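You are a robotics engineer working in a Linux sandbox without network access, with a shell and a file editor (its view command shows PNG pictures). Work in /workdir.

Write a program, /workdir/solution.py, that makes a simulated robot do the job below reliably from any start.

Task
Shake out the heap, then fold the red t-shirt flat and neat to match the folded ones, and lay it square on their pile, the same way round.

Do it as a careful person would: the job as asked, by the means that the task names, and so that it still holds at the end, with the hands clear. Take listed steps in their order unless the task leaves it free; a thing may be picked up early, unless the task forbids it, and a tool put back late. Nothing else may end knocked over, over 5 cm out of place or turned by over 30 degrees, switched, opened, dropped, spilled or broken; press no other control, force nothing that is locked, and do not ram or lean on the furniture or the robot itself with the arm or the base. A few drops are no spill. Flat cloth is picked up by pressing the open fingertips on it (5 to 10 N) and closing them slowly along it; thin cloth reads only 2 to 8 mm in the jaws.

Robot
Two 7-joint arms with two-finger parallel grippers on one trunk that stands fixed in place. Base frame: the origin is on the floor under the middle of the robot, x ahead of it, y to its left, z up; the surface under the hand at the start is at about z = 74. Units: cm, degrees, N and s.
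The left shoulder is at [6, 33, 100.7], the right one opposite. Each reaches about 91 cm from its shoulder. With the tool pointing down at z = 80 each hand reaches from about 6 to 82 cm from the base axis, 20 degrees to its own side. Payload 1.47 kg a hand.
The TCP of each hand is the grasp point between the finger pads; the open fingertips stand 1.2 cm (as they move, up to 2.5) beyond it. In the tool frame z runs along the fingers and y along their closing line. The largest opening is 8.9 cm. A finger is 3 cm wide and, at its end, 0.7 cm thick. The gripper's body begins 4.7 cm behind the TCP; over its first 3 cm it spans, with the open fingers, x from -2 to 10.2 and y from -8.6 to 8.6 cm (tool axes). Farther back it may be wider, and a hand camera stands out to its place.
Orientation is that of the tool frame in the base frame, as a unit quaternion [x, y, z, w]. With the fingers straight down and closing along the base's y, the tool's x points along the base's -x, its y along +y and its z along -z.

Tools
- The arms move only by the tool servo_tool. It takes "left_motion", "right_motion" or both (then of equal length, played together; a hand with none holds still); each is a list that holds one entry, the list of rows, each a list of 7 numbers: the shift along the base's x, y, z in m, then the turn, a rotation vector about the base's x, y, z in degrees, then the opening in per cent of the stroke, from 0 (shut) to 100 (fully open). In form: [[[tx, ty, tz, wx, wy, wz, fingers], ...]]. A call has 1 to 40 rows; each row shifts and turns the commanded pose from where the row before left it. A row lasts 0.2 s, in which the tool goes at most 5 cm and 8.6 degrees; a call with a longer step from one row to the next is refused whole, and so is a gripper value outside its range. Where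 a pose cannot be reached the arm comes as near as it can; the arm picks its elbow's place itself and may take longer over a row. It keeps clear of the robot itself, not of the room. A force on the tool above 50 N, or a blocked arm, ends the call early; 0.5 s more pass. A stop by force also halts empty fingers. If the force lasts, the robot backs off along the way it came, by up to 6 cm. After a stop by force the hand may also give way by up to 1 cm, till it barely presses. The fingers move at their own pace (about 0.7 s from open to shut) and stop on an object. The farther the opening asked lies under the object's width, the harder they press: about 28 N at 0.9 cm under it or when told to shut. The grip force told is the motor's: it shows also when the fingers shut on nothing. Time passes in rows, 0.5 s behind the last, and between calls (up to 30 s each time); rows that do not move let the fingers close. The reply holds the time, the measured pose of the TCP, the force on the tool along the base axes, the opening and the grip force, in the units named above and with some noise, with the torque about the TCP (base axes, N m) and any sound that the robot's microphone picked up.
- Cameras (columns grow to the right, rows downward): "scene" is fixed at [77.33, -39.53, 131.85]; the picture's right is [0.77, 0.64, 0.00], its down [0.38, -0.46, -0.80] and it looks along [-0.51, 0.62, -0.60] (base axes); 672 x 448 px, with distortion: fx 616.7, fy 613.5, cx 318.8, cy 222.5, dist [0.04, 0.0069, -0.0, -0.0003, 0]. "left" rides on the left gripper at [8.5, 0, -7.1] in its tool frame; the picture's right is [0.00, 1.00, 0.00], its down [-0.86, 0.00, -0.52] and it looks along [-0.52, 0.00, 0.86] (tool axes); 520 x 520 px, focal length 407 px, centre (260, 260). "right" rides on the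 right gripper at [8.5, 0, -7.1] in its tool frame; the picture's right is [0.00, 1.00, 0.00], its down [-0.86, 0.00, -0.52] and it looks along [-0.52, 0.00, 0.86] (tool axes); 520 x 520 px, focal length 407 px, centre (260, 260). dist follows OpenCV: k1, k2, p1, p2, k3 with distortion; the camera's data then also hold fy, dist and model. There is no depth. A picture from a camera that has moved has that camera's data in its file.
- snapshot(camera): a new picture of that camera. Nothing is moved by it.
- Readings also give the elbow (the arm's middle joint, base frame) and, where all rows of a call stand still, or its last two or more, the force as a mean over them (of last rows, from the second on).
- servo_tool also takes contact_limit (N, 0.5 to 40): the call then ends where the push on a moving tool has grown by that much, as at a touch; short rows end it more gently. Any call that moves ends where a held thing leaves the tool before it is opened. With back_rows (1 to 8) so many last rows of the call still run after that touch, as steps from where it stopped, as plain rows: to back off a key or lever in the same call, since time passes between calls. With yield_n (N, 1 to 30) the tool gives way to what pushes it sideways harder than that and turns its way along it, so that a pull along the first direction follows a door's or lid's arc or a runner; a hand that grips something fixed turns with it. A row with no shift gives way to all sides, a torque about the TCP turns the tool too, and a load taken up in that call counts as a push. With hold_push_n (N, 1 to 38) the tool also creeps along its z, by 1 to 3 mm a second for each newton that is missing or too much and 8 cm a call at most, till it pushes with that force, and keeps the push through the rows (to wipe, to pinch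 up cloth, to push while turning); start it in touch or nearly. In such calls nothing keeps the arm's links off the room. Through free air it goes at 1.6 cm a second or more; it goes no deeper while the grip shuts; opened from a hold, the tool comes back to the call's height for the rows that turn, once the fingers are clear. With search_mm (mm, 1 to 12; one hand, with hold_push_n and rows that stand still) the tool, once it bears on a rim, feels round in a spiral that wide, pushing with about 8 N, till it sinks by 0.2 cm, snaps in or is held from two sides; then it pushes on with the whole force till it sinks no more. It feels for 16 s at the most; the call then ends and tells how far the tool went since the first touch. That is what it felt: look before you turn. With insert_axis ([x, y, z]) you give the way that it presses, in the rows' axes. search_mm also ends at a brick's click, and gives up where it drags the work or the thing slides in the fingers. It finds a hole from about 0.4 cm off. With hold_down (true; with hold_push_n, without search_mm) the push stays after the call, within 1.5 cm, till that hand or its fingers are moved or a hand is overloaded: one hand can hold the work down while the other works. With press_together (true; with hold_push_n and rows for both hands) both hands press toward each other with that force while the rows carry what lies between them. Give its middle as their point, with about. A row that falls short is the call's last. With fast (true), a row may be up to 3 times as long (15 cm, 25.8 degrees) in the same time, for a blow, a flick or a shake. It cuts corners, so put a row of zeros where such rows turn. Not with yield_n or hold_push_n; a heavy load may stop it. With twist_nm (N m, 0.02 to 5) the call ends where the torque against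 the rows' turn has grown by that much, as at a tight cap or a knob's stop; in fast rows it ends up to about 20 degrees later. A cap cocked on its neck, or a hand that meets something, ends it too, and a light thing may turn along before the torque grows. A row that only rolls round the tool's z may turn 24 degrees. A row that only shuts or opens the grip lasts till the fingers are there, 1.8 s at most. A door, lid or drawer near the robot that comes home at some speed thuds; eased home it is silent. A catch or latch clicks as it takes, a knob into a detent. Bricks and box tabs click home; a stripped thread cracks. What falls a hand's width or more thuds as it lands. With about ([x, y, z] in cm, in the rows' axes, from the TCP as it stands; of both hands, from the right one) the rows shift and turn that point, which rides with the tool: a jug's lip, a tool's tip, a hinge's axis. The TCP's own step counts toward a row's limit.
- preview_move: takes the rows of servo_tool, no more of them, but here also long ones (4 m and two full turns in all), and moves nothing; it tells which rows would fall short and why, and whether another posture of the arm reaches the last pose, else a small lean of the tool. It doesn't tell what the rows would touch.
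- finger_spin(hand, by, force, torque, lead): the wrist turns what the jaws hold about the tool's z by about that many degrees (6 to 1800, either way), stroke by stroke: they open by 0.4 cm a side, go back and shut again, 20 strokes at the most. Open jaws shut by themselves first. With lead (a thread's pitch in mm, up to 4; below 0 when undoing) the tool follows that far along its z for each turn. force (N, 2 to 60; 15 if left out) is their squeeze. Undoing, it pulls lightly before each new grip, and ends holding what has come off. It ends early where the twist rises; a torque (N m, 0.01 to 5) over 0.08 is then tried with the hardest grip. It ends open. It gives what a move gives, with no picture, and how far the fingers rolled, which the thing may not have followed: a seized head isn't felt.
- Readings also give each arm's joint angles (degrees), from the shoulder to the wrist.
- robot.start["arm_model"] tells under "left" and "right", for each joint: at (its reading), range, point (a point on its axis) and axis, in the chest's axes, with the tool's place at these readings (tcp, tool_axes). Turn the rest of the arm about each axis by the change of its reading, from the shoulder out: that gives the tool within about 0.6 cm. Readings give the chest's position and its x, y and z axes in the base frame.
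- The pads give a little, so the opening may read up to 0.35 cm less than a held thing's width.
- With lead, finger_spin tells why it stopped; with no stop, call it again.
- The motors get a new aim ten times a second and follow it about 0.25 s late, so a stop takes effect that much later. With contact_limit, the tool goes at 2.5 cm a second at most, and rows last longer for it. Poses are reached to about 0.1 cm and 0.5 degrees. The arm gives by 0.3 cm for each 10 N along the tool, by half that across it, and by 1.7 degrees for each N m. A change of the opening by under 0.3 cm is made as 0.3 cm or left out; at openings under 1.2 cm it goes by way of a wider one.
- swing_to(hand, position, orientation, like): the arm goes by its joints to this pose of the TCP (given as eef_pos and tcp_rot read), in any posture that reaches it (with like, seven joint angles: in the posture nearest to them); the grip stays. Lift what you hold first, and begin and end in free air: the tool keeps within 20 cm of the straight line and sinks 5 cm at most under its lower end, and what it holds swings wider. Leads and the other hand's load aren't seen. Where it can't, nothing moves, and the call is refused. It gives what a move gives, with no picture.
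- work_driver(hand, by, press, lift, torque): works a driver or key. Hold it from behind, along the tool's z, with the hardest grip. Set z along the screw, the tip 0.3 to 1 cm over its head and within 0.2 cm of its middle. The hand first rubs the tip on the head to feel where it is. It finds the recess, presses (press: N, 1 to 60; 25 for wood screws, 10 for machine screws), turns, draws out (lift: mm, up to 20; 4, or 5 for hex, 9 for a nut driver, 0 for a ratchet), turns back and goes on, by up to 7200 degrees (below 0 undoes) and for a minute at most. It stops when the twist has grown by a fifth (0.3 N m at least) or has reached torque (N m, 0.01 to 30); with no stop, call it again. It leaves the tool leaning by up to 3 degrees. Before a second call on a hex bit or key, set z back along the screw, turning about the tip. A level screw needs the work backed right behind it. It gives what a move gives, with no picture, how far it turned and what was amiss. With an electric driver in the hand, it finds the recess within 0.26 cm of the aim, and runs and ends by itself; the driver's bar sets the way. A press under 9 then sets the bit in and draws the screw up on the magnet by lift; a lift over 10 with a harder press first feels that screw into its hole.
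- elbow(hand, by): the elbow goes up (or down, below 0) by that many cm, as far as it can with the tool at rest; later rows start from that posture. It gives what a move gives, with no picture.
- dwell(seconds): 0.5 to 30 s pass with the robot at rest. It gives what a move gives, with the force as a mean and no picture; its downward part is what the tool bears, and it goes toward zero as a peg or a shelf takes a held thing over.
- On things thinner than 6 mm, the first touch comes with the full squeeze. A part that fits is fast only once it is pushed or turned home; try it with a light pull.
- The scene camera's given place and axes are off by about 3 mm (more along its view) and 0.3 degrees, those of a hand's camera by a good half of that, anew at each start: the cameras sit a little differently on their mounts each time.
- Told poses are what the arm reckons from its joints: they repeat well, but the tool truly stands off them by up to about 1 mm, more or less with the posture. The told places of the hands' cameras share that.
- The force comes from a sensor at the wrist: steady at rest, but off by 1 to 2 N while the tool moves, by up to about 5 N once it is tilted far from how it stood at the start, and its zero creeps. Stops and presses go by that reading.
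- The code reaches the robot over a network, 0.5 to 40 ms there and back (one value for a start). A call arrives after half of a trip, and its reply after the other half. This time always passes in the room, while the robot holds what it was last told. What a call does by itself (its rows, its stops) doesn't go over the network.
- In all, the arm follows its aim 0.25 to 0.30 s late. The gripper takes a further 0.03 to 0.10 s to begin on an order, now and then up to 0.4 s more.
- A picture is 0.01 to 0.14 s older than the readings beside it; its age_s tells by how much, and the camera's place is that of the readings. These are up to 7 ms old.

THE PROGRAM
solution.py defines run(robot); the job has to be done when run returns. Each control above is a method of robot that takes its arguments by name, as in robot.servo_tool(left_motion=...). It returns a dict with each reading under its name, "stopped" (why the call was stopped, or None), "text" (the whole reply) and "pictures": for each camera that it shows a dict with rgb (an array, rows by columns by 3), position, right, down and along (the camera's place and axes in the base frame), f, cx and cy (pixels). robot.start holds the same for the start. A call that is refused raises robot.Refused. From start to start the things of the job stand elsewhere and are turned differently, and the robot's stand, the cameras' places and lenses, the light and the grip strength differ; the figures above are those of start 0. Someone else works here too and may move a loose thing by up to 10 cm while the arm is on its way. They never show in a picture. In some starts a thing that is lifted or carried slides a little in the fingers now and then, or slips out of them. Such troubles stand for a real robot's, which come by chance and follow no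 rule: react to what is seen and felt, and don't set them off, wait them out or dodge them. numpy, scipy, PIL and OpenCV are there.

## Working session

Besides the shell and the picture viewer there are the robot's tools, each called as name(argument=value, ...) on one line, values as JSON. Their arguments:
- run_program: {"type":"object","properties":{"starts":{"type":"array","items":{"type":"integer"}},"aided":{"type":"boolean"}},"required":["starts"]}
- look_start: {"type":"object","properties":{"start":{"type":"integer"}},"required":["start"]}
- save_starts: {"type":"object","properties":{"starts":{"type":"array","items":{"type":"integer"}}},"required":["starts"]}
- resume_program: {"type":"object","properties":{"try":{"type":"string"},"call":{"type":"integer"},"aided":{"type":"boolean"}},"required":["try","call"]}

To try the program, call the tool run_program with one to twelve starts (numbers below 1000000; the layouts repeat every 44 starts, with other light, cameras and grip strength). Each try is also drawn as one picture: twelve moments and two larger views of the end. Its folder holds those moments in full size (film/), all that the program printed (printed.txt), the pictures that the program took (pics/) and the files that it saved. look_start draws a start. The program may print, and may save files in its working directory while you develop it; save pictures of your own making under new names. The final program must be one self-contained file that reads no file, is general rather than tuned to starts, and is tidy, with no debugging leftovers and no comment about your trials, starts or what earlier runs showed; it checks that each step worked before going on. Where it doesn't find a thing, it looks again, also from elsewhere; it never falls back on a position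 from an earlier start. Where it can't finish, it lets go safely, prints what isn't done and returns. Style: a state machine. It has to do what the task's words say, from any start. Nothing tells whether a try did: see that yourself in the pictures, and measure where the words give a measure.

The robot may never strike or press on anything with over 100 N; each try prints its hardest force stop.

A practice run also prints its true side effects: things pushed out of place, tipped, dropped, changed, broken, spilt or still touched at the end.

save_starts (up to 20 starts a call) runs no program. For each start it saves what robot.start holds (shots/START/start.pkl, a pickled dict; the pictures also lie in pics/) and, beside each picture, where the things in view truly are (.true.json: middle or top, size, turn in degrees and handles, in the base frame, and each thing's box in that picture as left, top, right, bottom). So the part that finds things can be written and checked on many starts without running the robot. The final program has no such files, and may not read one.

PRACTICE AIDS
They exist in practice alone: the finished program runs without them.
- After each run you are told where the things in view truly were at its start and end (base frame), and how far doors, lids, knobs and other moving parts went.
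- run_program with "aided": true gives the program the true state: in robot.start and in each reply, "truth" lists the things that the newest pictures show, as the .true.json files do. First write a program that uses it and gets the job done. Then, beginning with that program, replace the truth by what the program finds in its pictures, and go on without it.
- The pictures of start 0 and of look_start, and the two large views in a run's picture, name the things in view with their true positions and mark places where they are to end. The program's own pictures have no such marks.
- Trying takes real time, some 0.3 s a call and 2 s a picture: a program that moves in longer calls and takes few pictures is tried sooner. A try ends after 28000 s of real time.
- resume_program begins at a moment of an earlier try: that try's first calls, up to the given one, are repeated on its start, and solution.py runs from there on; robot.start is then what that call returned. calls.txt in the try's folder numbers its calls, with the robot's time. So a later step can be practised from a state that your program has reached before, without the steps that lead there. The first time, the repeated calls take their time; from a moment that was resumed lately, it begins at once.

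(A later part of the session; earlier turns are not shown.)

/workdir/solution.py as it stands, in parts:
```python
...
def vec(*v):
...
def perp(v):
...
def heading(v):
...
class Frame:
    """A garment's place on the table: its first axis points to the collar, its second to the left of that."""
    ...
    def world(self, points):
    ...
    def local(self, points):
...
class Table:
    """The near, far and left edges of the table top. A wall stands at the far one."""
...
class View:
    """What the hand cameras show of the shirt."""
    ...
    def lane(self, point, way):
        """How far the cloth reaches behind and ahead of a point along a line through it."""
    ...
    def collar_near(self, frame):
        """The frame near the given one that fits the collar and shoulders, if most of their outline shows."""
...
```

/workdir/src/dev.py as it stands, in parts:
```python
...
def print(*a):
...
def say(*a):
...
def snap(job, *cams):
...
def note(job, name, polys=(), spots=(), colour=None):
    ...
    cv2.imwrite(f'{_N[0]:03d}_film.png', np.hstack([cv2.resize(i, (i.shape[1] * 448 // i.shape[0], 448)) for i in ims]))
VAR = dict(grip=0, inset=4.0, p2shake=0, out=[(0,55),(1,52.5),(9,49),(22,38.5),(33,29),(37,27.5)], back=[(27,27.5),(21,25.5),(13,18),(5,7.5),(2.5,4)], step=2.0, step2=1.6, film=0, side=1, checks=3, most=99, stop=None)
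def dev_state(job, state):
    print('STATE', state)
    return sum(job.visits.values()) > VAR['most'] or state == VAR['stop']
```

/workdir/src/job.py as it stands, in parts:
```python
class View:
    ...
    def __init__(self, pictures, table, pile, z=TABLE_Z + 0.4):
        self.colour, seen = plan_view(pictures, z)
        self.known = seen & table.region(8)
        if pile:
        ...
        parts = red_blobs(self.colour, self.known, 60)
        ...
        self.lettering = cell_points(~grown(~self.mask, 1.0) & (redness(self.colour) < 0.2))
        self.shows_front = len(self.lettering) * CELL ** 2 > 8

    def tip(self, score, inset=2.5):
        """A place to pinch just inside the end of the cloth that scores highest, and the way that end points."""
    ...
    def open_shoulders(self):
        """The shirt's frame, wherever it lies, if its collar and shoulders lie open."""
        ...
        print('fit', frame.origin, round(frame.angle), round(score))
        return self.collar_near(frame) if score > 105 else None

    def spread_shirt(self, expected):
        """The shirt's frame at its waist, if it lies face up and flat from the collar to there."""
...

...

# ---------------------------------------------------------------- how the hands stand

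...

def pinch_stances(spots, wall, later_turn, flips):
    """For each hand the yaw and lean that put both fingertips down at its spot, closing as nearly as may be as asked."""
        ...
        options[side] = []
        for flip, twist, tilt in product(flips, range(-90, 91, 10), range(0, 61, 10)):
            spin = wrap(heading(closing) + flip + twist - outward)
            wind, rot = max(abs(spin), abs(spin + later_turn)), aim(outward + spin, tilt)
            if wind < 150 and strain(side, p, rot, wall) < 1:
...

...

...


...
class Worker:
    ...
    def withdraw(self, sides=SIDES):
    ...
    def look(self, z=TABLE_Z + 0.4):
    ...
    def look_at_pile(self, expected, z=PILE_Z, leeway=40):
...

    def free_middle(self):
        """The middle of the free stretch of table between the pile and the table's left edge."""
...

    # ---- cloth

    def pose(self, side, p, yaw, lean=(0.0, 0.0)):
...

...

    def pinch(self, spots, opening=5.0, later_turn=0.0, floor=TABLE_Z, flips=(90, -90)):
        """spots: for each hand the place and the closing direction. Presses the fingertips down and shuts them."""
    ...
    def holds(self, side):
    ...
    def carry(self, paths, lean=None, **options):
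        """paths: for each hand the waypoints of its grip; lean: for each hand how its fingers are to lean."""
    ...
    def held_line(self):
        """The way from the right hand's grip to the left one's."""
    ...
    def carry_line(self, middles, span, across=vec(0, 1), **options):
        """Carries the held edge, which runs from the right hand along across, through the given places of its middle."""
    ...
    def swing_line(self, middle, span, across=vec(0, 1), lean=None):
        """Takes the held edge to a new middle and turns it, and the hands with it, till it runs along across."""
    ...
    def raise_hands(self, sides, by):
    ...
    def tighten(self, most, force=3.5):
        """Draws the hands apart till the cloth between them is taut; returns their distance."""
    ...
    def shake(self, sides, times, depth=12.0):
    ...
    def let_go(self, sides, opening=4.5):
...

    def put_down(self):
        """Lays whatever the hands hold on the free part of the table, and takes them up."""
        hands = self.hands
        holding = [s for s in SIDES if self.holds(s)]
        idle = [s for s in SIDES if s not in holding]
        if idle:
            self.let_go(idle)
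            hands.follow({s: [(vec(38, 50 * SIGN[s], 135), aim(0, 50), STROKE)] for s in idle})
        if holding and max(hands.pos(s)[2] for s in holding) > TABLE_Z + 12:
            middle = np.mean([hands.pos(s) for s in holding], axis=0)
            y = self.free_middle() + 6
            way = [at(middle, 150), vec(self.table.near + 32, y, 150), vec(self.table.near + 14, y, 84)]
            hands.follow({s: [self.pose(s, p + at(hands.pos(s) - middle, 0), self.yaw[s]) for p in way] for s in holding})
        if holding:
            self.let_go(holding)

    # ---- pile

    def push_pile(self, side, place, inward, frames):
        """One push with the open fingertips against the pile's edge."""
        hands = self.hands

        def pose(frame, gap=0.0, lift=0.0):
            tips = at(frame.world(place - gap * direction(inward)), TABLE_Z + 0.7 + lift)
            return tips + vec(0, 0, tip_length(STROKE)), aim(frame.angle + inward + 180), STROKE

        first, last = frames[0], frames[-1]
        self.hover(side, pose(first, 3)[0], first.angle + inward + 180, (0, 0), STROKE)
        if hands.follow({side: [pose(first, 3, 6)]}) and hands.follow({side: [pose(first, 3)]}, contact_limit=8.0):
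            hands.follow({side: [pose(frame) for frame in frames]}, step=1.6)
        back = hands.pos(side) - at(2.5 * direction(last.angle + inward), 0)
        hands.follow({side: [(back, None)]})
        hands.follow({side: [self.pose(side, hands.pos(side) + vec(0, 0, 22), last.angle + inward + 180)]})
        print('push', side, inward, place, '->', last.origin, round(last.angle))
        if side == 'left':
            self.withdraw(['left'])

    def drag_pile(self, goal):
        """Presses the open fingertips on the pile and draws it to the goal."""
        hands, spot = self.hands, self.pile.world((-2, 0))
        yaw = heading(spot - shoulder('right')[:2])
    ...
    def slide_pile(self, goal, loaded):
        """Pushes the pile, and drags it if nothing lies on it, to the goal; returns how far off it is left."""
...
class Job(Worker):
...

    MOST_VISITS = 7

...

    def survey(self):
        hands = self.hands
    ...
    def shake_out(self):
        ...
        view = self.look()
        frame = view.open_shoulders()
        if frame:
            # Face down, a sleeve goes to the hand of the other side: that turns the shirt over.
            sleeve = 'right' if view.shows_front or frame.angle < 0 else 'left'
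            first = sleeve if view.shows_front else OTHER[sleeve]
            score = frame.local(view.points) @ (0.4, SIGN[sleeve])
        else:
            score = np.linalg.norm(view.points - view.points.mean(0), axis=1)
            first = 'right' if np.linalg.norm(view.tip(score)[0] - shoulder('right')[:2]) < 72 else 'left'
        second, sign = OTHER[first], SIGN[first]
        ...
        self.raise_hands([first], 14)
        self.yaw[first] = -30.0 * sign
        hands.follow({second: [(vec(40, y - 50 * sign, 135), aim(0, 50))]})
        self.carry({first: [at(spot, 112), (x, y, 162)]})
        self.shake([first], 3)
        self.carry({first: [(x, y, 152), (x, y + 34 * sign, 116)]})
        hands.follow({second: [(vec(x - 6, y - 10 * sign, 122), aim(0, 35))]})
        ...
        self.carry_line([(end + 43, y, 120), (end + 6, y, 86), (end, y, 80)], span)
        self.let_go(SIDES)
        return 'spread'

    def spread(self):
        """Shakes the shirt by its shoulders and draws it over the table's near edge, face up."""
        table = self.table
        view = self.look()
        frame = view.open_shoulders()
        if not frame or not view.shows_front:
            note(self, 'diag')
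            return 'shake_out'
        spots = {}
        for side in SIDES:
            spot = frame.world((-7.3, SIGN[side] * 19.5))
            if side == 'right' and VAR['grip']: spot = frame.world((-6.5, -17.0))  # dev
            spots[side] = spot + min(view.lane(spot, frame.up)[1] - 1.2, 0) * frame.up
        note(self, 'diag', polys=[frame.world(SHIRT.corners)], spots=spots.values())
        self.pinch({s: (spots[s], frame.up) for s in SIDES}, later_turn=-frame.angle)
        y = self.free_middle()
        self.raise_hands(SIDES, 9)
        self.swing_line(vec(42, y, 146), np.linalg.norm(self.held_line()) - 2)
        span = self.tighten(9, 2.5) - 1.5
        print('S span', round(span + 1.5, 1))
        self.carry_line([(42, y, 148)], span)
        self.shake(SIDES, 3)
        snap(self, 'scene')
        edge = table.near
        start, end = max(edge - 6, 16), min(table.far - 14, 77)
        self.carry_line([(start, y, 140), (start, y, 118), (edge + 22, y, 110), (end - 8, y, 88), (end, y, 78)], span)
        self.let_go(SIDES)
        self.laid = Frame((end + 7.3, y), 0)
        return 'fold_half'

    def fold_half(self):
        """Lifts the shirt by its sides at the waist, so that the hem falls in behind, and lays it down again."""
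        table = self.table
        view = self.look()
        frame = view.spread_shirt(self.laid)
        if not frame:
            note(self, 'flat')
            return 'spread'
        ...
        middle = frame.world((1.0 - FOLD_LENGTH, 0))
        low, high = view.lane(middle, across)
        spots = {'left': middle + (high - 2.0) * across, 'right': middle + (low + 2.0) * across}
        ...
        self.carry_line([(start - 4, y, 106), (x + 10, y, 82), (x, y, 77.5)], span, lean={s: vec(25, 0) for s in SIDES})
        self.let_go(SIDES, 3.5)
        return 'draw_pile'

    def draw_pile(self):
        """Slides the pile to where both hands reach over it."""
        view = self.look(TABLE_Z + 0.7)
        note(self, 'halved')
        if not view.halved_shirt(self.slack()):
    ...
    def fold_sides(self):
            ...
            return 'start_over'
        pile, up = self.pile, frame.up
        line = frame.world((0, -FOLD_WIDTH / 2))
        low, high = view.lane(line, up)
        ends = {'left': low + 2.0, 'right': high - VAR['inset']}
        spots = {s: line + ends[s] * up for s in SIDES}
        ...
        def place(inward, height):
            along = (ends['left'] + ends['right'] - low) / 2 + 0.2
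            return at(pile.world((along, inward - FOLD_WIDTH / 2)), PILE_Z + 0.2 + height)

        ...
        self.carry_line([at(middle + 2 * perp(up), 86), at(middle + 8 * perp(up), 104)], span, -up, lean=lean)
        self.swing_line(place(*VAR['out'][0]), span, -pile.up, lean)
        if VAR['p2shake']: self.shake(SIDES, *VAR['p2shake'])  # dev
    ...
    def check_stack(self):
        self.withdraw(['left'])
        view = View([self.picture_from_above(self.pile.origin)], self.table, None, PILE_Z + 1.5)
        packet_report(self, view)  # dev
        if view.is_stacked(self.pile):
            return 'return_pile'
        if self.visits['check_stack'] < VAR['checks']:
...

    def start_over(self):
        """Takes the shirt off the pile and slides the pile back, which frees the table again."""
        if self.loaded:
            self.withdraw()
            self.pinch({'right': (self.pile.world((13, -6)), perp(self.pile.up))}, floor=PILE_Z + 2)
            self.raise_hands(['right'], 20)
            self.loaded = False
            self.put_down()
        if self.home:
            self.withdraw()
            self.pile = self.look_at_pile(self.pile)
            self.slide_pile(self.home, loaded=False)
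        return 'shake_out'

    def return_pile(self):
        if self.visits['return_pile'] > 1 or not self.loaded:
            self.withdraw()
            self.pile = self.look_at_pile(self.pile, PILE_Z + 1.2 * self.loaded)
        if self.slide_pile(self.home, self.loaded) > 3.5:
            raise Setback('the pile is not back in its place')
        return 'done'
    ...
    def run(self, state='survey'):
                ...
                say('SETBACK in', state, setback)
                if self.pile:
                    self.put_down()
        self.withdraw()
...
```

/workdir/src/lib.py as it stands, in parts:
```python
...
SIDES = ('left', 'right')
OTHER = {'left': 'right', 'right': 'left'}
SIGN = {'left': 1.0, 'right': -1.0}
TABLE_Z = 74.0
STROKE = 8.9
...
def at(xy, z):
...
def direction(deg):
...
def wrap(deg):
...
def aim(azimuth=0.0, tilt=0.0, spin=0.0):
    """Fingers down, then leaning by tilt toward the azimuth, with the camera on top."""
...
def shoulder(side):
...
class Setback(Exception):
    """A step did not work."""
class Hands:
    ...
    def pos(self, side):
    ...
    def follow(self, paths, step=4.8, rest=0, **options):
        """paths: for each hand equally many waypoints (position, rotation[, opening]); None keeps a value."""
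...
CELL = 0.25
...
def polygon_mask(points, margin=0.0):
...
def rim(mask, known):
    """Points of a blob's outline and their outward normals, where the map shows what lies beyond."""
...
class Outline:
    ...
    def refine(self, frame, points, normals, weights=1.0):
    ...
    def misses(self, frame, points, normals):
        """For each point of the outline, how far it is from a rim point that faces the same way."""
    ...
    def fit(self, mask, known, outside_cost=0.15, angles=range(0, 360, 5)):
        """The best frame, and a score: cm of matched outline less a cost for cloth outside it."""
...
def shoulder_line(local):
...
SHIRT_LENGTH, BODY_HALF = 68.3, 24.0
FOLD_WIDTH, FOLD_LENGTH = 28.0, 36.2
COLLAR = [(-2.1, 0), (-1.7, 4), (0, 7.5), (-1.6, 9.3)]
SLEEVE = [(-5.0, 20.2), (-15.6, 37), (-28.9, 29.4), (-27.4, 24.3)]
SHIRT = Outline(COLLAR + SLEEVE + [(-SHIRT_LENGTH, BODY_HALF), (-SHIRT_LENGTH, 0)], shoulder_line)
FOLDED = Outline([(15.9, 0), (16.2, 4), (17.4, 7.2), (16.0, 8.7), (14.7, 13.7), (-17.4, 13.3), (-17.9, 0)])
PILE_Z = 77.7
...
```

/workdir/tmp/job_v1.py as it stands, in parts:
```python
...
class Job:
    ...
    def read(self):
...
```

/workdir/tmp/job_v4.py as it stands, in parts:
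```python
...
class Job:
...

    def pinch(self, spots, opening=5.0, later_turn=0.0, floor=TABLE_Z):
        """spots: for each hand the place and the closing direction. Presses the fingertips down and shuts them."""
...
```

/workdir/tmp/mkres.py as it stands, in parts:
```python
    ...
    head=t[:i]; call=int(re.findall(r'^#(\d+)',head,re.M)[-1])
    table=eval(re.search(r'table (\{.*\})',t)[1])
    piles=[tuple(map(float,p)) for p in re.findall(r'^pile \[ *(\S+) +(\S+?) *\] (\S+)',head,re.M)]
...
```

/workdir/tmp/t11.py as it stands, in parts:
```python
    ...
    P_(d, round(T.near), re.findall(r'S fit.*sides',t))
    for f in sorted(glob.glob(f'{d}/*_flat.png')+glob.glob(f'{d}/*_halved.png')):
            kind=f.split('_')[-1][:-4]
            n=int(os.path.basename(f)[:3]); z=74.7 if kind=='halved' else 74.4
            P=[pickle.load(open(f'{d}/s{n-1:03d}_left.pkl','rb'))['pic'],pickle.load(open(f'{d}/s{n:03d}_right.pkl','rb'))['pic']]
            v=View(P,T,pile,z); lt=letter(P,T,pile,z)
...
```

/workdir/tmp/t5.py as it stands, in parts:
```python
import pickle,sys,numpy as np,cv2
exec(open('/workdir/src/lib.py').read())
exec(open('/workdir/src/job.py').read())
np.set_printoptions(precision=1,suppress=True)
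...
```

```bash
cd /workdir && python3 - <<'E'
import pickle,glob
for f in sorted(glob.glob('/workdir/runs/017_start20/s*.pkl')):
    tr=pickle.load(open(f,'rb'))['truth']
    fo=[x for x in tr if 'folded' in x['name']]
    print(f[-14:],len(tr),fo[:2] if f[-14:]>'s06' else '')
E
```

```text
/s003_left.pkl 1 
s004_right.pkl 1 
/s006_left.pkl 1 
s007_right.pkl 1 
/s018_left.pkl 3 
/s032_left.pkl 1 
s033_right.pkl 1 
s044_scene.pkl 1 
/s049_left.pkl 1 
s050_right.pkl 1 
s060_scene.pkl 1 []
/s066_left.pkl 1 
s067_right.pkl 1 []
s069_right.pkl 1 []
s077_right.pkl 1 []
s084_right.pkl 1 []
/s086_left.pkl 1 
s087_right.pkl 1 []
s095_scene.pkl 1 []
s102_right.pkl 1 []
/s104_left.pkl 1 
s115_right.pkl 1 []
/s117_left.pkl 1 
s127_right.pkl 1 []
s135_right.pkl 1 []
s143_right.pkl 1 []
```

```bash
cd /workdir && cat > tmp/t12.py <<'E'
# the packet's true neck, corners and top in the frame of the pile as estimated before the last fold
import sys,glob,pickle,re,numpy as np
np.set_printoptions(precision=1,suppress=True,linewidth=200)
for d in sorted(sum([glob.glob(f'/workdir/runs/{int(r):03d}_start*') for r in sys.argv[1:]],[])):
    pk=sorted(glob.glob(d+'/*_packet.png'))
    if not pk: continue
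    n=int(pk[-1].split('/')[-1][:3]); t=open(d+'/log.txt').read(); t=t[:t.index(f'#{n} snap')]
    est=np.array(re.findall(r'^pile \[ *(\S+) +(\S+?) *\] (\S+)',t,re.M)[-1],float)
    tr=pickle.load(open(f'{d}/s{n:03d}_right.pkl','rb'))['truth']
    if not tr: continue
    W=[x for x in tr if 'work' in x['name']][0]
    c=est[:2]; a=np.radians(est[2]); A=np.array([[np.cos(a),np.sin(a)],[-np.sin(a),np.cos(a)]])
    L=lambda p:(np.array(p)[...,:2]-c)@A.T
    C=L(W['corners']); C=C[np.lexsort((C[:,1]>0,C[:,0]>0))]
    print(d.split('/')[-1],est,'neck',L(W['neck']),'corners',C.ravel(),'top',W['top_z'],re.findall(r'length \S+',t)[-1])
E
python3 tmp/t12.py 17 21 23 24 25
```

```text
017_start20 [ 48.3 -34.2 -33.6] neck [17.6 -0.5] corners [-18.7 -12.7 -19.6  10.7  15.9 -13.3  16.   13.7] top 83.1 length 37.3
017_start27 [ 46.6 -32.6 -36.1] neck [17.7  0.4] corners [-18.5 -11.9 -17.1  14.   15.7 -13.2  17.3  13.6] top 81.8 length 37.3
017_start30 [ 58.2 -33.  -34.4] neck [17.3 -0.4] corners [-18.3 -11.3 -17.6  11.8  16.5 -10.6  16.5  14.2] top 82.6 length 36.0
017_start34 [ 58.3 -34.  -35.9] neck [16.2  0.4] corners [-18.7 -12.6 -17.4  12.8  14.2 -13.1  14.6  15. ] top 81.3 length 35.9
017_start37 [ 48.6 -33.  -35. ] neck [16.5  0.2] corners [-17.9 -12.3 -18.5  11.3  15.6 -12.7  15.4  13.9] top 83.0 length 36.5
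017_start9 [ 58.  -33.8 -35.5] neck [17.8  0.8] corners [-17.5 -12.6 -17.4  12.2  16.2 -13.8  17.1  13.6] top 82.6 length 36.1
021_start30 [ 58.2 -33.  -34.4] neck [17.3 -0. ] corners [-17.6 -12.8 -17.6  12.2  15.4 -13.1  17.2  13.3] top 82.0 length 36.1
023_start30 [ 58.2 -33.  -34.4] neck [17.1 -0. ] corners [-17.8 -12.6 -17.8  13.   15.3 -13.3  17.   13.3] top 81.8 length 36.1
024_start30 [ 58.2 -33.  -34.4] neck [17.3 -0.4] corners [-17.5 -12.6 -15.7  13.1  15.2 -13.1  16.8  13.5] top 81.8 length 36.1
025_start20 [ 48.3 -34.2 -33.6] neck [17.   0.8] corners [-18.4 -12.4 -18.9  12.3  16.4 -11.9  15.8  13.7] top 81.9 length 37.3
```

```bash
cd /workdir && cat > tmp/t13.py <<'E'
import sys; sys.path[:0]=['/workdir']
import solution
from solution import *
import builtins,glob,re,os
solution.print=solution.say=lambda *a:None
P_=builtins.print
def letter(v):
    L=v.lettering
    if len(L)<200: return None
    L=L[np.linalg.norm(L-np.median(L,axis=0),axis=1)<12]
    c=L.mean(0); e=np.linalg.svd(L-c,full_matrices=False)[2][0]; e=e*np.sign(e[1]); s=(L-c)@e; t=(L-c)@perp(e)
    lo,hi=np.percentile(s,[1,99])
    return Frame(c+e*(lo+hi)/2,heading(-perp(e))),hi-lo,t.std()
for r in sys.argv[1:]:
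  for d in sorted(glob.glob(f'/workdir/runs/{r}_start*')):
    t=open(d+'/log.txt').read()
    T=Table.__new__(Table); vars(T).update(eval(re.search(r'table (\{.*\})',t)[1]))
    m=re.search(r'pile \[ *(\S+) +(\S+?) *\] (\S+)',t); pile=Frame((float(m[1]),float(m[2])),float(m[3]))
    line=''
    for f in sorted(glob.glob(f'{d}/*_flat.png')+glob.glob(f'{d}/*_halved.png')):
            kind=f.split('_')[-1][:-4]
            n=int(os.path.basename(f)[:3]); z=74.7 if kind=='halved' else 74.4
            P=[pickle.load(open(f'{d}/s{n-1:03d}_left.pkl','rb'))['pic'],pickle.load(open(f'{d}/s{n:03d}_right.pkl','rb'))['pic']]
            v=View(P,T,pile,z); lt=letter(v)
            if lt is None: continue
            F,w,sd=lt
            c=v.collar_near(Frame(F.world((22,0)),F.angle))
            cs='none' if c is None else f'{F.local(c.origin)} {c.angle-F.angle:+.1f}'
            if kind=='flat':
                sp=np.array(re.findall(r'stance \w+ \[ *(\S+) +(\S+?) *\]',t[t.index(f'#{n} snap'):])[:2],float)
                E=np.array([v.lane(F.world((u,0)),perp(F.up)) for u in np.arange(-10,-23,-2.)])
                sl=np.degrees(np.polyfit(np.arange(-10,-23,-2.),E,1)[0])
                sl_=F.local(sp) if len(sp)==2 else np.zeros((2,2))
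                line=f"{d[-11:].replace('start','').strip('/s')} S a{F.angle:+.1f} w{w:.1f} sd{sd:.2f} c{cs} E{E[2]} sl{sl} pin{sl_[:,0]}"
            else:
                ds=[v.lane(F.world((0,q)),F.up)[0] for q in (14,-14)]
                P_(line,f'| H a{F.angle:+.1f} w{w:.1f} c{cs} fold{vec(*ds)} E{vec(*v.lane(F.world((-10,0)),perp(F.up)))}')
E
cd tmp/w && python3 ../t13.py 016 017
```

```text
016_0 S a-1.7 w17.3 sd0.66 c[21.1 -0.7] +1.5 E[-23.   23.5] sl[-0.6 -1.9] pin[-13.9 -15. ] | H a+2.8 w16.3 c[22.6 -0.9] -1.4 fold[-13.3 -14.6] E[-24.9  24.4]
016_1 S a+4.0 w16.6 sd0.63 c[20.2 -1.3] -3.4 E[-21.3  23.6] sl[9.2 1.7] pin[-16.  -14.4] | H a+11.8 w16.7 c[22.4 -0.7] -0.8 fold[-14.3 -20.2] E[-27.7  24.8]
016_2 S a-3.4 w16.7 sd0.67 c[21.3 -1.1] +1.6 E[-21.2  23.7] sl[-3.9  4.6] pin[-13.  -15.1] | H a+2.6 w16.8 c[22.7 -0.5] -0.1 fold[-13.4 -14.7] E[-24.2  24.7]
016_23 S a-0.8 w16.7 sd0.69 c[21.6 -1.1] +3.0 E[-22.3  23.4] sl[-4.  -3.5] pin[-12.9 -14.9] | H a+2.1 w16.5 c[22.1 -1. ] -1.0 fold[-13.8 -14.5] E[-24.4  23.6]
016_30 S a-2.2 w16.0 sd0.68 c[20.3  0.4] +4.4 E[-20.6  23.7] sl[-3.5 -2.7] pin[-14.4 -15.9] | H a+1.0 w16.8 c[22.2  0.3] -0.4 fold[-14.3 -15. ] E[-22.9  24.6]
016_37 S a+6.7 w16.4 sd0.62 c[20.1 -1.8] -3.8 E[-20.3  24.3] sl[ 5.9 -2.7] pin[-16.9 -13.5] | H a+12.0 w16.5 c[21.9 -0.3] -0.2 fold[-14.4 -19.9] E[-27.   24.6]
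016_6 S a+1.3 w16.3 sd0.69 c[20.2  1.2] +6.2 E[-21.6  23.2] sl[-6.1 -2.8] pin[-15.6 -15.6] | H a+2.2 w16.0 c[21.8  0. ] +3.5 fold[-14.5 -15.9] E[-24.4  23.7]
016_9 S a+7.5 w16.7 sd0.68 c[20.8 -2.7] -2.6 E[-20.5  24.4] sl[ 4.5 -6.2] pin[-16.8 -12.1] | H a+9.3 w16.5 c[22.7 -1.4] -1.3 fold[-13.9 -18.5] E[-26.3  24. ]
017_0 S a-0.4 w17.0 sd0.67 c[20.4  0.1] +3.1 E[-22.1  24.4] sl[0.2 0.4] pin[-15.  -14.6] | H a+0.9 w16.5 c[22.7 -0. ] -1.4 fold[-14.9 -15.5] E[-24.6  24.7]
017_1 S a+0.3 w16.5 sd0.66 c[21.2 -0.7] -1.8 E[-21.2  23.8] sl[-2.3 -1.8] pin[-13.1 -14.8] | H a+3.4 w16.7 c[22.9 -0.5] -1.9 fold[-12.1 -13.5] E[-23.6  25. ]
017_16 S a+1.3 w16.5 sd0.67 c[20.9 -0.2] -0.6 E[-21.4  24.1] sl[-1.3 -2.1] pin[-13.7 -14.8] | H a+3.6 w16.6 c[22.9  0.3] -0.1 fold[-13.6 -15.8] E[-24.1  24.2]
017_2 S a+1.4 w16.6 sd0.65 c[21.2 -0.8] -1.3 E[-22.1  22.9] sl[-3.7 -2.9] pin[-13.2 -14.8] | H a+4.8 w16.6 c[22.2 -1.3] -0.1 fold[-13.7 -15.9] E[-25.   23.5]
017_2 S a+3.2 w16.7 sd0.65 c[20.8  0.2] -1.2 E[-20.6  24.5] sl[-4.8 -1.3] pin[-13.5 -15.2] | H a+3.0 w16.7 c[22.3  0.4] +1.4 fold[-13.7 -14.4] E[-23.9  24.7]
017_20 S a+0.7 w16.3 sd0.65 c[20.5  0.1] +3.2 E[-22.   24.1] sl[-3.  -2.7] pin[-14.6 -14.9] | H a+1.6 w16.7 c[22.5 -0.1] -0.7 fold[-14.7 -15. ] E[-23.9  24.4]
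017_27 S a-0.1 w16.6 sd0.68 c[20.1  0.7] +1.9 E[-21.5  23.7] sl[-3.4  0.1] pin[-15.  -15.1] | H a+1.5 w16.6 c[23.  -0.4] -1.0 fold[-14.2 -14.5] E[-24.2  24.8]
017_30 S a+2.3 w16.0 sd0.67 c[20.9 -0.9] +0.2 E[-22.4  22.1] sl[-2.3 -5.9] pin[-13.6 -14.9] | H a+1.0 w16.7 c[22.8 -1.6] -0.7 fold[-12.8 -13.7] E[-25.   23.6]
017_34 S a+5.5 w17.2 sd0.66 c[21.2 -2.3] -4.9 E[-19.5  23.7] sl[ 1.5 -1.9] pin[-12.4 -15.2] | H a+13.9 w16.9 c[22.6 -0.6] +0.4 fold[-13.5 -20.2] E[-28.1  24.4]
017_34 S a-0.6 w17.0 sd0.68 c[21.2 -1.5] -0.5 E[-21.4  24.9] sl[-5.3 -3. ] pin[-12.6 -15. ] | H a+4.4 w17.5 c[23.5 -0.6] -2.1 fold[-12.1 -13. ] E[-23.6  25.3]
017_37 S a+2.2 w16.5 sd0.65 c[21.2 -0. ] -1.0 E[-22.   23.1] sl[-1.6 -3.8] pin[-13.4 -14.5] | H a+3.2 w16.5 c[22.6 -0.4] -1.2 fold[-13.6 -14.2] E[-24.5  24.4]
017_9 S a+13.0 w16.4 sd0.61 c[19.5 -2.5] -6.6 E[-18.5  24.7] sl[-2.1 -7. ] pin[-13.  -17.5] | H a+12.1 w16.7 c[22.1 -0.5] +0.3 fold[-16.1 -22. ] E[-26.9  23.4]
017_9 S a+4.5 w16.7 sd0.68 c[21.1 -1.4] -1.3 E[-20.   25.1] sl[-7.3 -6. ] pin[-12.1 -15.6] | H a+2.0 w16.7 c[22.3  0.3] -0.1 fold[-13.4 -14.4] E[-23.3  24.7]
```

```bash
cd /workdir && cp src/job.py tmp/job_v6.py && cp src/lib.py tmp/lib_v6.py && cat > tmp/t14.py <<'E'
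# open_shoulders on every lay
import sys; sys.path[:0]=['/workdir']
import solution
from solution import *
import builtins,glob,re,os
solution.print=solution.say=lambda *a:None
P_=builtins.print
kinds=sys.argv[1].split(','); ims=[]
for r in sys.argv[2:]:
  for d in sorted(glob.glob(f'/workdir/runs/{r}*')):
    t=open(d+'/log.txt').read()
    T=Table.__new__(Table); vars(T).update(eval(re.search(r'table (\{.*\})',t)[1]))
    m=re.search(r'pile \[ *(\S+) +(\S+?) *\] (\S+)',t); pile=Frame((float(m[1]),float(m[2])),float(m[3]))
    for f in sorted(x for k in kinds for x in glob.glob(f'{d}/*_{k}.png')):
        n=int(os.path.basename(f)[:3])
        P=[pickle.load(open(f'{d}/s{n-1:03d}_left.pkl','rb'))['pic'],pickle.load(open(f'{d}/s{n:03d}_right.pkl','rb'))['pic']]
        v=View(P,T,pile)
        fr,score=SHIRT.fit(v.mask,v.known)
        for _ in range(2): fr=SHIRT.refine(fr,*v.rim,shoulder_line(fr.local(v.rim[0])))
        share=np.mean(SHIRT.misses(fr,*v.rim)[shoulder_line(SHIRT.points)]<1.5)
        tr=pickle.load(open(f'{d}/s{n:03d}_right.pkl','rb'))['truth']; W=[x for x in tr if 'work' in x['name']][0]
        err=np.linalg.norm(fr.world((-2,0))-W['neck'][:2])
        P_(f"{d[-11:].replace('start','').strip('/s')}:{n}{f.split('_')[-1][0]} a{fr.angle:.0f} s{score:.0f} h{share:.2f} e{err:.0f}",end=' | ')
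E
cd tmp/w && python3 ../t14.py diag,flat,heap 017 016 | fold -w 220
```

```text
017_0:8h a-172 s57 h0.50 e18 | 017_0:34d a-47 s191 h1.00 e0 | 017_0:51f a3 s143 h1.00 e0 | 017_0:71h a-1 s162 h1.00 e0 | 017_0:97d a-30 s114 h1.00 e0 | 017_0:100h a-30 s114 h1.00 e0 | 017_0:127d a68 s119 h0.69 e1 | 017_0
:130h a68 s118 h0.71 e1 | 017_0:136h a68 s118 h0.69 e1 | 017_0:162d a53 s159 h0.92 e0 | 017_1:7h a-168 s50 h0.50 e3 | 017_1:33d a-51 s172 h1.00 e1 | 017_1:50f a-0 s174 h1.00 e0 | 017_1:65f a70 s57 h0.29 e15 | 017_1:68d a
67 s57 h0.35 e14 | 017_1:71h a-72 s56 h0.55 e9 | 017_1:97d a-106 s104 h0.13 e22 | 017_1:100h a81 s101 h0.36 e66 | 017_1:127d a-40 s194 h1.00 e1 | 017_1:144f a-1 s166 h1.00 e0 | 017_16:8h a-173 s57 h0.53 e19 | 017_16:34d 
a-50 s178 h1.00 e1 | 017_16:51f a1 s163 h1.00 e1 | 017_16:72h a3 s171 h1.00 e1 | 017_16:99d a-29 s117 h1.00 e1 | 017_16:102h a-29 s117 h1.00 e1 | 017_16:129d a43 s181 h1.00 e1 | 017_16:132h a43 s180 h1.00 e1 | 017_16:138
h a43 s180 h1.00 e1 | 017_16:144h a43 s181 h1.00 e1 | 017_2:7h a-174 s57 h0.53 e18 | 017_2:33d a-52 s179 h1.00 e0 | 017_2:50f a0 s156 h1.00 e0 | 017_2:71h a5 s155 h1.00 e0 | 017_2:97d a-16 s95 h0.86 e0 | 017_2:100h a-16 
s95 h0.86 e0 | 017_2:127d a-53 s169 h1.00 e0 | 017_2:144f a2 s152 h0.97 e1 | 017_20:7h a7 s57 h0.50 e18 | 017_20:33d a-42 s184 h0.99 e1 | 017_20:50f a4 s139 h0.94 e1 | 017_27:7h a7 s56 h0.50 e18 | 017_27:33d a-147 s106 h
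0.00 e42 | 017_27:36h a-147 s106 h0.00 e42 | 017_27:64d a56 s102 h0.67 e34 | 017_27:67h a56 s102 h0.67 e34 | 017_27:94d a74 s91 h0.45 e43 | 017_27:97h a74 s92 h0.45 e43 | 017_27:124d a-47 s185 h1.00 e0 | 017_27:141f a2 s
120 h0.87 e2 | 017_30:8h a-173 s57 h0.50 e18 | 017_30:34d a-50 s187 h1.00 e0 | 017_30:51f a2 s145 h1.00 e1 | 017_32:8h a6 s55 h0.47 e18 | 017_32:34d a-40 s154 h0.99 e0 | 017_32:37h a-40 s155 h0.99 e0 | 017_32:63d a44 s19
5 h0.99 e0 | 017_32:66h a44 s195 h0.99 e0 | 017_32:72h a44 s194 h0.99 e0 | 017_32:78h a44 s194 h0.99 e0 | 017_32:84h a44 s194 h0.99 e0 | 017_32:90h a44 s195 h0.99 e0 | 017_34:8h a7 s57 h0.54 e19 | 017_34:35d a-48 s163 h0
.97 e0 | 017_34:52f a1 s142 h1.00 e0 | 017_34:73h a14 s158 h1.00 e0 | 017_34:99d a-38 s181 h1.00 e0 | 017_34:116f a-1 s147 h1.00 e0 | 017_37:7h a-155 s51 h0.49 e13 | 017_37:33d a-45 s189 h1.00 e0 | 017_37:50f a1 s162 h1.
00 e0 | 017_6:8h a-115 s52 h0.47 e8 | 017_6:37d a28 s61 h0.63 e25 | 017_6:40h a-35 s63 h0.59 e9 | 017_6:67d a-53 s148 h0.95 e1 | 017_6:70h a-53 s148 h0.97 e1 | 017_6:96d a45 s191 h1.00 e0 | 017_6:99h a45 s191 h1.00 e0 | 
017_6:105h a45 s191 h1.00 e0 | 017_6:111h a45 s191 h1.00 e0 | 017_6:117h a45 s191 h1.00 e0 | 017_9:8h a7 s57 h0.51 e18 | 017_9:34d a-50 s178 h0.99 e0 | 017_9:52f a6 s126 h1.00 e1 | 017_9:72h a12 s132 h1.00 e1 | 017_9:98d
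 a-45 s191 h1.00 e0 | 017_9:115f a3 s138 h1.00 e1 | 016_0:8h a-173 s56 h0.53 e18 | 016_0:34d a-47 s188 h1.00 e0 | 016_0:51f a-0 s172 h1.00 e1 | 016_1:7h a-113 s52 h0.49 e8 | 016_1:34d a-44 s156 h1.00 e0 | 016_1:51f a1 s1
67 h1.00 e0 | 016_2:7h a-173 s57 h0.51 e18 | 016_2:33d a-54 s169 h1.00 e0 | 016_2:50f a-2 s140 h1.00 e0 | 016_23:8h a-175 s54 h0.49 e18 | 016_23:34d a-50 s180 h1.00 e0 | 016_23:51f a2 s144 h1.00 e1 | 016_30:8h a-173 s57 
h0.50 e18 | 016_30:34d a-51 s178 h0.99 e1 | 016_30:51f a2 s138 h1.00 e0 | 016_37:7h a8 s54 h0.50 e19 | 016_37:33d a-46 s176 h1.00 e0 | 016_37:50f a3 s161 h1.00 e0 | 016_6:8h a-114 s52 h0.46 e8 | 016_6:34d a-47 s191 h1.00
 e0 | 016_6:51f a7 s128 h0.74 e2 | 016_9:8h a7 s56 h0.49 e19 | 016_9:34d a-44 s157 h1.00 e0 | 016_9:51f a5 s147 h1.00 e1 | 
```

```bash
cd /workdir && python3 - <<'E'
s=open('/workdir/src/job.py').read()
def sub(a,b,new):
    global s
    i=s.index(a); j=s.index(b,i); s=s[:i]+new+s[j:]
s=s.replace("""        self.shows_front = len(self.lettering) * CELL ** 2 > 8
""","")
s=s.replace("if score > 105 else None","if score > 90 else None")
sub("    def spread_shirt(","# ---------------------------------------------------------------- how the hands stand",'''    def ink(self, frame):
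        """The light points where the print of a shirt in that frame belongs."""
        local = frame.local(self.lettering)
        return self.lettering[(np.abs(local[:, 0] + PRINT_DEPTH) < 6) & (np.abs(local[:, 1]) < 13)]

    def shows_back(self, frame):
        return len(self.ink(frame)) * CELL ** 2 < 3

    def chest(self, frame):
        """The shirt's frame as its print gives it, if all of the print shows."""
        ink = self.ink(frame)
        if len(ink) * CELL ** 2 < 12:
            return None
        middle = ink.mean(0)
        line = np.linalg.svd(ink - middle, full_matrices=False)[2][0]
        line = line * np.sign(line @ perp(frame.up))
        low, high = np.percentile((ink - middle) @ line, (1, 99))
        angle = heading(-perp(line)) - PRINT_SLANT
        return Frame(middle + (low + high) / 2 * line + PRINT_DEPTH * direction(angle), angle) if high - low > 14.5 else None

    def spread_shirt(self, collar, slack):
        """The shirt's frame, if it lies face up, straight and at its full width down to the waist."""
        frame = self.chest(collar)
        if not frame:
            return None
        levels = np.arange(-32.0, -45, -2)
        sides = np.array([self.lane(frame.world((u, 0)), perp(frame.up)) for u in levels])
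        widths = sides[:, 1] - sides[:, 0]
        taper = np.degrees(np.polyfit(levels, widths, 1)[0])
        errors = (frame.angle / 3.0, taper / 7, (np.median(widths) - 46.5) / 3.5, np.linalg.norm(collar.origin - frame.origin) / 3.2)
        say('S', frame.origin, 'angle', round(frame.angle, 1), 'taper', round(taper, 1), 'sides', np.median(sides, 0), 'collar', frame.local(collar.origin), round(collar.angle - frame.angle, 1))
        return frame if np.abs(errors).max() < slack else None

    def halved_shirt(self, slack):
        """The shirt's frame, square to its fold, if it lies folded in half straight and to the right length."""
        near = self.points[self.points[:, 0] < self.points[:, 0].min() + 8]
        guess = Frame((near[:, 0].min() + FOLD_LENGTH, (near[:, 1].min() + near[:, 1].max()) / 2), 0)
        collar = self.collar_near(guess)
        chest = collar and self.chest(collar)
        if not chest:
            return None
        axis = Frame(collar.origin, (collar.angle + chest.angle) / 2)
        lengths = [-self.lane(axis.world((0, v)), axis.up)[0] for v in (-14, 14)]
        skew = np.degrees(np.arctan2(lengths[1] - lengths[0], 28))
        frame = Frame(axis.origin, axis.angle + skew)
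        low, high = self.lane(frame.world((4 - FOLD_LENGTH, 0)), perp(frame.up))
        errors = (skew / 4.5, (np.mean(lengths) - FOLD_LENGTH) / 1.8, (low + BODY_HALF) / 3.5, (high - BODY_HALF) / 3.5)
        say('H', frame.origin, round(frame.angle), 'skew', round(skew, 1), 'length', round(np.mean(lengths), 1), 'sides', vec(low, high))
        return frame if np.abs(errors).max() < slack else None

    def is_stacked(self, pile):
        """Whether nothing stands out over the pile's edges and the print lies square on its middle line."""
        over = np.sum(self.mask & ~polygon_mask(pile.world(FOLDED.corners), 2.7)) * CELL ** 2
        top = Frame(pile.world((FOLD_LENGTH / 2, 0)), pile.angle)
        chest = self.chest(top)
        say('over', over, 'chest', chest and top.local(chest.origin), chest and round(chest.angle - pile.angle, 1))
        return over < 2 and bool(chest) and np.abs(top.local(chest.origin)).max() < 3.5 and abs(wrap(chest.angle - pile.angle)) < 9


''')
sub("    def put_down(","    # ---- pile",'''    def put_down(self):
        """Lets go of whatever the hands hold; what hangs from them is first taken to the free part of the table. Tells whether it was."""
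        hands = self.hands
        holding = [s for s in SIDES if self.holds(s)]
        idle = [s for s in SIDES if s not in holding]
        hanging = any(hands.pos(s)[2] > TABLE_Z + 12 for s in holding)
        if idle:
            self.let_go(idle)
            hands.follow({s: [(vec(38, 50 * SIGN[s], 135), aim(0, 50), STROKE)] for s in idle})
        if hanging:
            middle = np.mean([hands.pos(s) for s in holding], axis=0)
            y = self.free_middle() + 6
            way = [at(middle, 150), vec(self.table.near + 32, y, 150), vec(self.table.near + 14, y, 84)]
            hands.follow({s: [self.pose(s, p + at(hands.pos(s) - middle, 0), self.yaw[s]) for p in way] for s in holding})
        if holding:
            self.let_go(holding)
        return hanging

    def take_end(self, view, score):
        """Pinches the end of the shirt that scores highest among those in reach; returns the hand that has it."""
        table, (x, y) = self.table, view.points.T
        reach = {s: np.linalg.norm(view.points - shoulder(s)[:2], axis=1) for s in SIDES}
        fine = (x > table.near - 1) & (x < table.far - 5) & (y < table.left + 1) & (np.minimum(*reach.values()) < 76)
        spot, way = view.tip(np.where(fine, score, -np.inf))
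        side = min(SIDES, key=lambda s: max(np.linalg.norm(spot - shoulder(s)[:2]), 72) + (s == 'left'))
        note(self, 'heap', spots=[spot])
        self.pinch({side: (spot, perp(way))}, 6.0)
        self.raise_hands([side], 14)
        return side

    def hang_by_shoulders(self, view, frame, later_angle):
        """Takes the shirt up by its shoulders and shakes it; returns the distance of the hands."""
        spots = {}
        for side in SIDES:
            is_farther = SIGN[side] * frame.angle < -25
            spot = frame.world(((-7.3, 19.5) if is_farther else (-6.5, 17.0)) * vec(1, SIGN[side]))
            spots[side] = spot + min(view.lane(spot, frame.up)[1] - 1.2, 0) * frame.up
        note(self, 'diag', polys=[frame.world(SHIRT.corners)], spots=spots.values())
        self.pinch({s: (spots[s], frame.up) for s in SIDES}, later_turn=later_angle - frame.angle)
        y = self.free_middle()
        self.raise_hands(SIDES, 9)
        self.swing_line(vec(42, y, 146), np.linalg.norm(self.held_line()) - 2)
        span = self.tighten(9, 2.5) - 1.5
        print('S span', round(span + 1.5, 1))
        self.carry_line([(42, y, 148)], span)
        self.shake(SIDES, 3)
        return span

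''')
s=s.replace("floor=TABLE_Z, flips=(90, -90)):","floor=TABLE_Z):").replace("later_turn, flips)","later_turn)").replace("product(flips,","product((90, -90),")
sub("    MOST_VISITS = 7","    def survey",'''    MOST_VISITS = 12

    def __init__(self, robot):
        super().__init__(robot)
        self.visits = Counter()
        self.home = None
        self.spreads = 0
        self.loaded = False
        self.faults = []

    def slack(self):
        """Tolerances widen a little each time the folding has to be begun again."""
        return 1 + 0.15 * self.visits['start_over']

''')
sub("        frame = view.open_shoulders()\n        if frame:\n            # Face down","        self.yaw[first] = -30.0",'''        frame = view.open_shoulders()
        if frame and not view.shows_back(frame):
            first = self.take_end(view, frame.local(view.points) @ (0.4, -1))
        else:
            first = self.take_end(view, np.linalg.norm(view.points - view.points.mean(0), axis=1))
        second, sign = OTHER[first], SIGN[first]
        x = float(np.clip(table.near + 22, 44, 50))
        y = self.free_middle() - (12 if first == 'right' else 0)
''')
s=s.replace("self.carry({first: [at(spot, 112), (x, y, 162)]})","self.carry({first: [at(hands.pos(first), 112), (x, y, 162)]})")
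s=s.replace("self.carry({first: [(x, y, 152), (x, y + 34 * sign, 116)]})","self.carry({first: [(x, y - 3 * sign, 157), (x, y + 6 * sign, 152), (x, y + 38 * sign, 120)]}, step=3.0)")
sub("        self.let_go(SIDES)\n        return 'spread'","        low, high = view.lane(middle, across)",'''        self.let_go(SIDES)
        self.spreads = 0
        return 'spread'

    def spread(self):
        """Shakes the shirt by its shoulders and draws it up over the table's near edge."""
        table = self.table
        view = self.look()
        frame = view.open_shoulders()
        self.spreads += 1
        if not frame or abs(frame.angle) > 110 or self.spreads > 5:
            note(self, 'diag')
            return 'shake_out'
        span = self.hang_by_shoulders(view, frame, 0)
        edge, y = table.near, self.free_middle()
        start, end = max(edge - 6, 16), min(table.far - 14, 77)
        self.carry_line([(start, y, 140), (start, y, 118), (edge + 22, y, 110), (end - 8, y, 88), (end, y, 78)], span)
        self.let_go(SIDES)
        return 'fold_half'

    def turn_over(self):
        """Lays a shirt that shows its back down again a quarter turn round, with its other side up."""
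        view = self.look()
        frame = view.open_shoulders()
        if not frame:
            return 'shake_out'
        span = self.hang_by_shoulders(view, frame, 90)
        x, y = max(self.table.near + 23, 46), self.pile_edge() + 15
        self.swing_line(vec(42, y + 24, 134), span, vec(-1, 0))
        self.carry_line([(x - 3, y + 30, 112), (x - 2, y + 22, 106), (x, y, 78)], span, vec(-1, 0), step=3.0)
        self.let_go(SIDES)
        self.spreads = 0
        return 'spread'

    def fold_half(self):
        """Lifts the shirt by its sides at the waist, so that the hem falls in behind, and lays it down again."""
        table = self.table
        view = self.look()
        collar = view.open_shoulders()
        if VAR['flip'] and collar and not self.visits['turn_over']: note(self, 'flat'); return 'turn_over'  # dev
        if collar and abs(collar.angle) < 25 and view.shows_back(collar):
            note(self, 'flat')
            return 'turn_over'
        frame = collar and view.spread_shirt(collar, 0.75 + 0.25 * self.spreads)
        if not frame:
            note(self, 'flat')
            return 'spread'
        up, across = frame.up, perp(frame.up)
        middle = frame.world((WAIST, 0))
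''')
s=s.replace("""        snap(self, 'scene')
        start = min(x + 46""","""        if VAR['drop'] == 'H' and self.visits['fold_half'] == 1: self.let_go(['left']); raise Setback('test')  # dev
        start = min(x + 46""")
sub("    def free_middle(","    # ---- cloth",'''    def pile_edge(self):
        """How far to the right the table is free."""
        return max(self.pile.world(FOLDED.corners)[:, 1].max(), self.table.left - 80)

    def free_middle(self):
        return (self.table.left + self.pile_edge()) / 2

''')
sub("        view = self.look(TABLE_Z + 0.7)\n        frame = view.halved_shirt(self.slack() + 0.2)","        pile, up =",'''        if self.loaded:
            return 'check_stack'
        view = self.look(TABLE_Z + 0.7)
        frame = view.halved_shirt(self.slack() + 0.2)
        if not frame:
            return 'start_over'
''')
s=s.replace("high - VAR['inset']","high - 4.0").replace("/ 2 + 0.2\n","/ 2\n")
sub("        self.swing_line(place(*VAR['out'][0])","        self.let_go(SIDES, 3.5)\n        return 'check_stack'",'''        self.swing_line(place(0, 55), span, -pile.up, lean)
        self.loaded = True
        there = (1, 52.5), (9, 49), (22, 38.5), (33, 29), (37, 27.5)
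        back = (21, 25.5), (13, 18), (5, 7.5), (2.5, 4)
        self.carry_line([place(*p) for p in there], span, -pile.up, lean=lean, step=2.0)
        if VAR['drop'] == 'P' and self.visits['fold_sides'] == 1: self.let_go(['left']); raise Setback('test')  # dev
        self.carry_line([place(27, 27.5)], span, -pile.up)
        self.carry_line([place(*p) for p in back], span, -pile.up, step=1.6)
''')
s=s.replace("""        if view.is_stacked(self.pile):
""","""        if VAR['drop'] == 'C' and self.visits['check_stack'] == 1: return 'start_over'  # dev
        if view.is_stacked(self.pile):
""")
s=s.replace("self.table, None, PILE_Z + 1.5)","self.table, None, PILE_Z + 2)")
sub("    def start_over(","    def return_pile",'''    def start_over(self):
        """Takes the shirt off the pile and slides the pile back, which frees the table again."""
        if self.loaded:
            self.withdraw()
            self.pinch({'right': (self.pile.world((6, 3)), self.pile.up)}, floor=PILE_Z + 3.5)
            self.loaded = False
            self.raise_hands(['right'], 20)
            self.put_down()
        elif self.home:
            view = self.look()
            if np.any(view.mask & polygon_mask(self.pile.world(FOLDED.corners), 3.6)):
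                self.take_end(view, -np.abs(np.linalg.norm(view.points - self.pile.origin, axis=1) - 32))
                self.put_down()
        if self.home:
            self.withdraw()
            self.pile = self.look_at_pile(self.pile)
            self.slide_pile(self.home, loaded=False)
        return 'shake_out'

''')
s=s.replace("self.loaded) > 3.5:","self.loaded) > 4:")
s=s.replace("""                if self.pile:
                    self.put_down()""","""                if self.pile and self.put_down():
                    self.loaded = False""")
open('/workdir/src/job.py','w').write(s)
l=open('/workdir/src/lib.py').read()
l=l.replace("FOLD_WIDTH, FOLD_LENGTH = 28.0, 36.2\n","FOLD_WIDTH, FOLD_LENGTH, WAIST = 28.0, 35.8, -34.4\nPRINT_DEPTH, PRINT_SLANT = 21.0, 0.6\n")
open('/workdir/src/lib.py','w').write(l)
d=open('/workdir/src/dev.py').read()
i=d.index("VAR = dict"); j=d.index("def dev_state")
d=d[:i]+"VAR = dict(flip=0, drop=0, film=0, side=1, checks=3, most=99, stop=None)\n"+d[j:]
open('/workdir/src/dev.py','w').write(d)
E
grep -n "shows_front\|self.laid\|VAR\[" src/job.py; cat tmp/t10.py | head -40; cat tmp/f2.py
```

```text
561:        if VAR['flip'] and collar and not self.visits['turn_over']: note(self, 'flat'); return 'turn_over'  # dev
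582:        if VAR['drop'] == 'H' and self.visits['fold_half'] == 1: self.let_go(['left']); raise Setback('test')  # dev
633:        if VAR['drop'] == 'P' and self.visits['fold_sides'] == 1: self.let_go(['left']); raise Setback('test')  # dev
643:        if VAR['drop'] == 'C' and self.visits['check_stack'] == 1: return 'start_over'  # dev
646:        if self.visits['check_stack'] < VAR['checks']:
import sys; sys.path[:0]=['/workdir']
import solution
from solution import *
import builtins,glob,re,os
solution.print=builtins.print; solution.say=builtins.print
for d in sorted(glob.glob(f'/workdir/runs/{sys.argv[1]}_start*')):
    t=open(d+'/log.txt').read()
    T=Table.__new__(Table); vars(T).update(eval(re.search(r'table (\{.*\})',t)[1]))
    m=re.search(r'pile \[ *(\S+) +(\S+?) *\] (\S+)',t); pile=Frame((float(m[1]),float(m[2])),float(m[3]))
    builtins.print(d, round(T.near))
    for kind in ('heap','diag','flat','halved'):
        for f in sorted(glob.glob(f'{d}/*_{kind}.png')):
            n=int(os.path.basename(f)[:3])
            P=[pickle.load(open(f'{d}/s{n-1:03d}_left.pkl','rb'))['pic'],pickle.load(open(f'{d}/s{n:03d}_right.pkl','rb'))['pic']]
            v=View(P,T,pile,74.7 if kind=='halved' else 74.4)
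            if kind in('heap','diag'): r=v.open_shoulders()
            elif kind=='flat':
                y=(T.left+max(pile.world(FOLDED.corners)[:,1].max(),T.left-80))/2
                r=v.spread_shirt(Frame((min(T.far-14,77)+7.3,y),0)); v.open_shoulders()
            else: r=v.halved_shirt(1); v.open_shoulders()
            builtins.print('    ->',kind,bool(r))
import sys,glob,os; sys.path[:0]=['/workdir','/workdir/tmp']
import fake, solution as S, pickle, numpy as np, inspect
D='/workdir/runs/016_start0/'
by={'survey':(3,4),'shake_out':(7,8),'spread':(33,34),'fold_half':(50,51),'draw_pile':(67,68),'fold_sides':(86,87)}
piles=[70,77,84,116,123,130]+[70]*30
class F(fake.Fake):
    def snapshot(s,camera):
        if camera=='scene': return s.out(pictures={camera:s.start['pictures']['scene']})
        names=[f.function for f in inspect.stack()]
        if 'look_at_pile' in names: n=piles.pop(0)
        elif 'check_stack' in names: n=104 if camera=='right' else 106
        elif 'shake_out' in names and 'look' not in names: n=19
        else: n=next(v for k,v in by.items() if k in names)[camera=='right']
        return s.out(pictures={camera:pickle.load(open(f'{D}s{n:03d}_{camera}.pkl','rb'))['pic']})
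r=F([],'/workdir/shots/0/start.pkl')
S.run(r)
```

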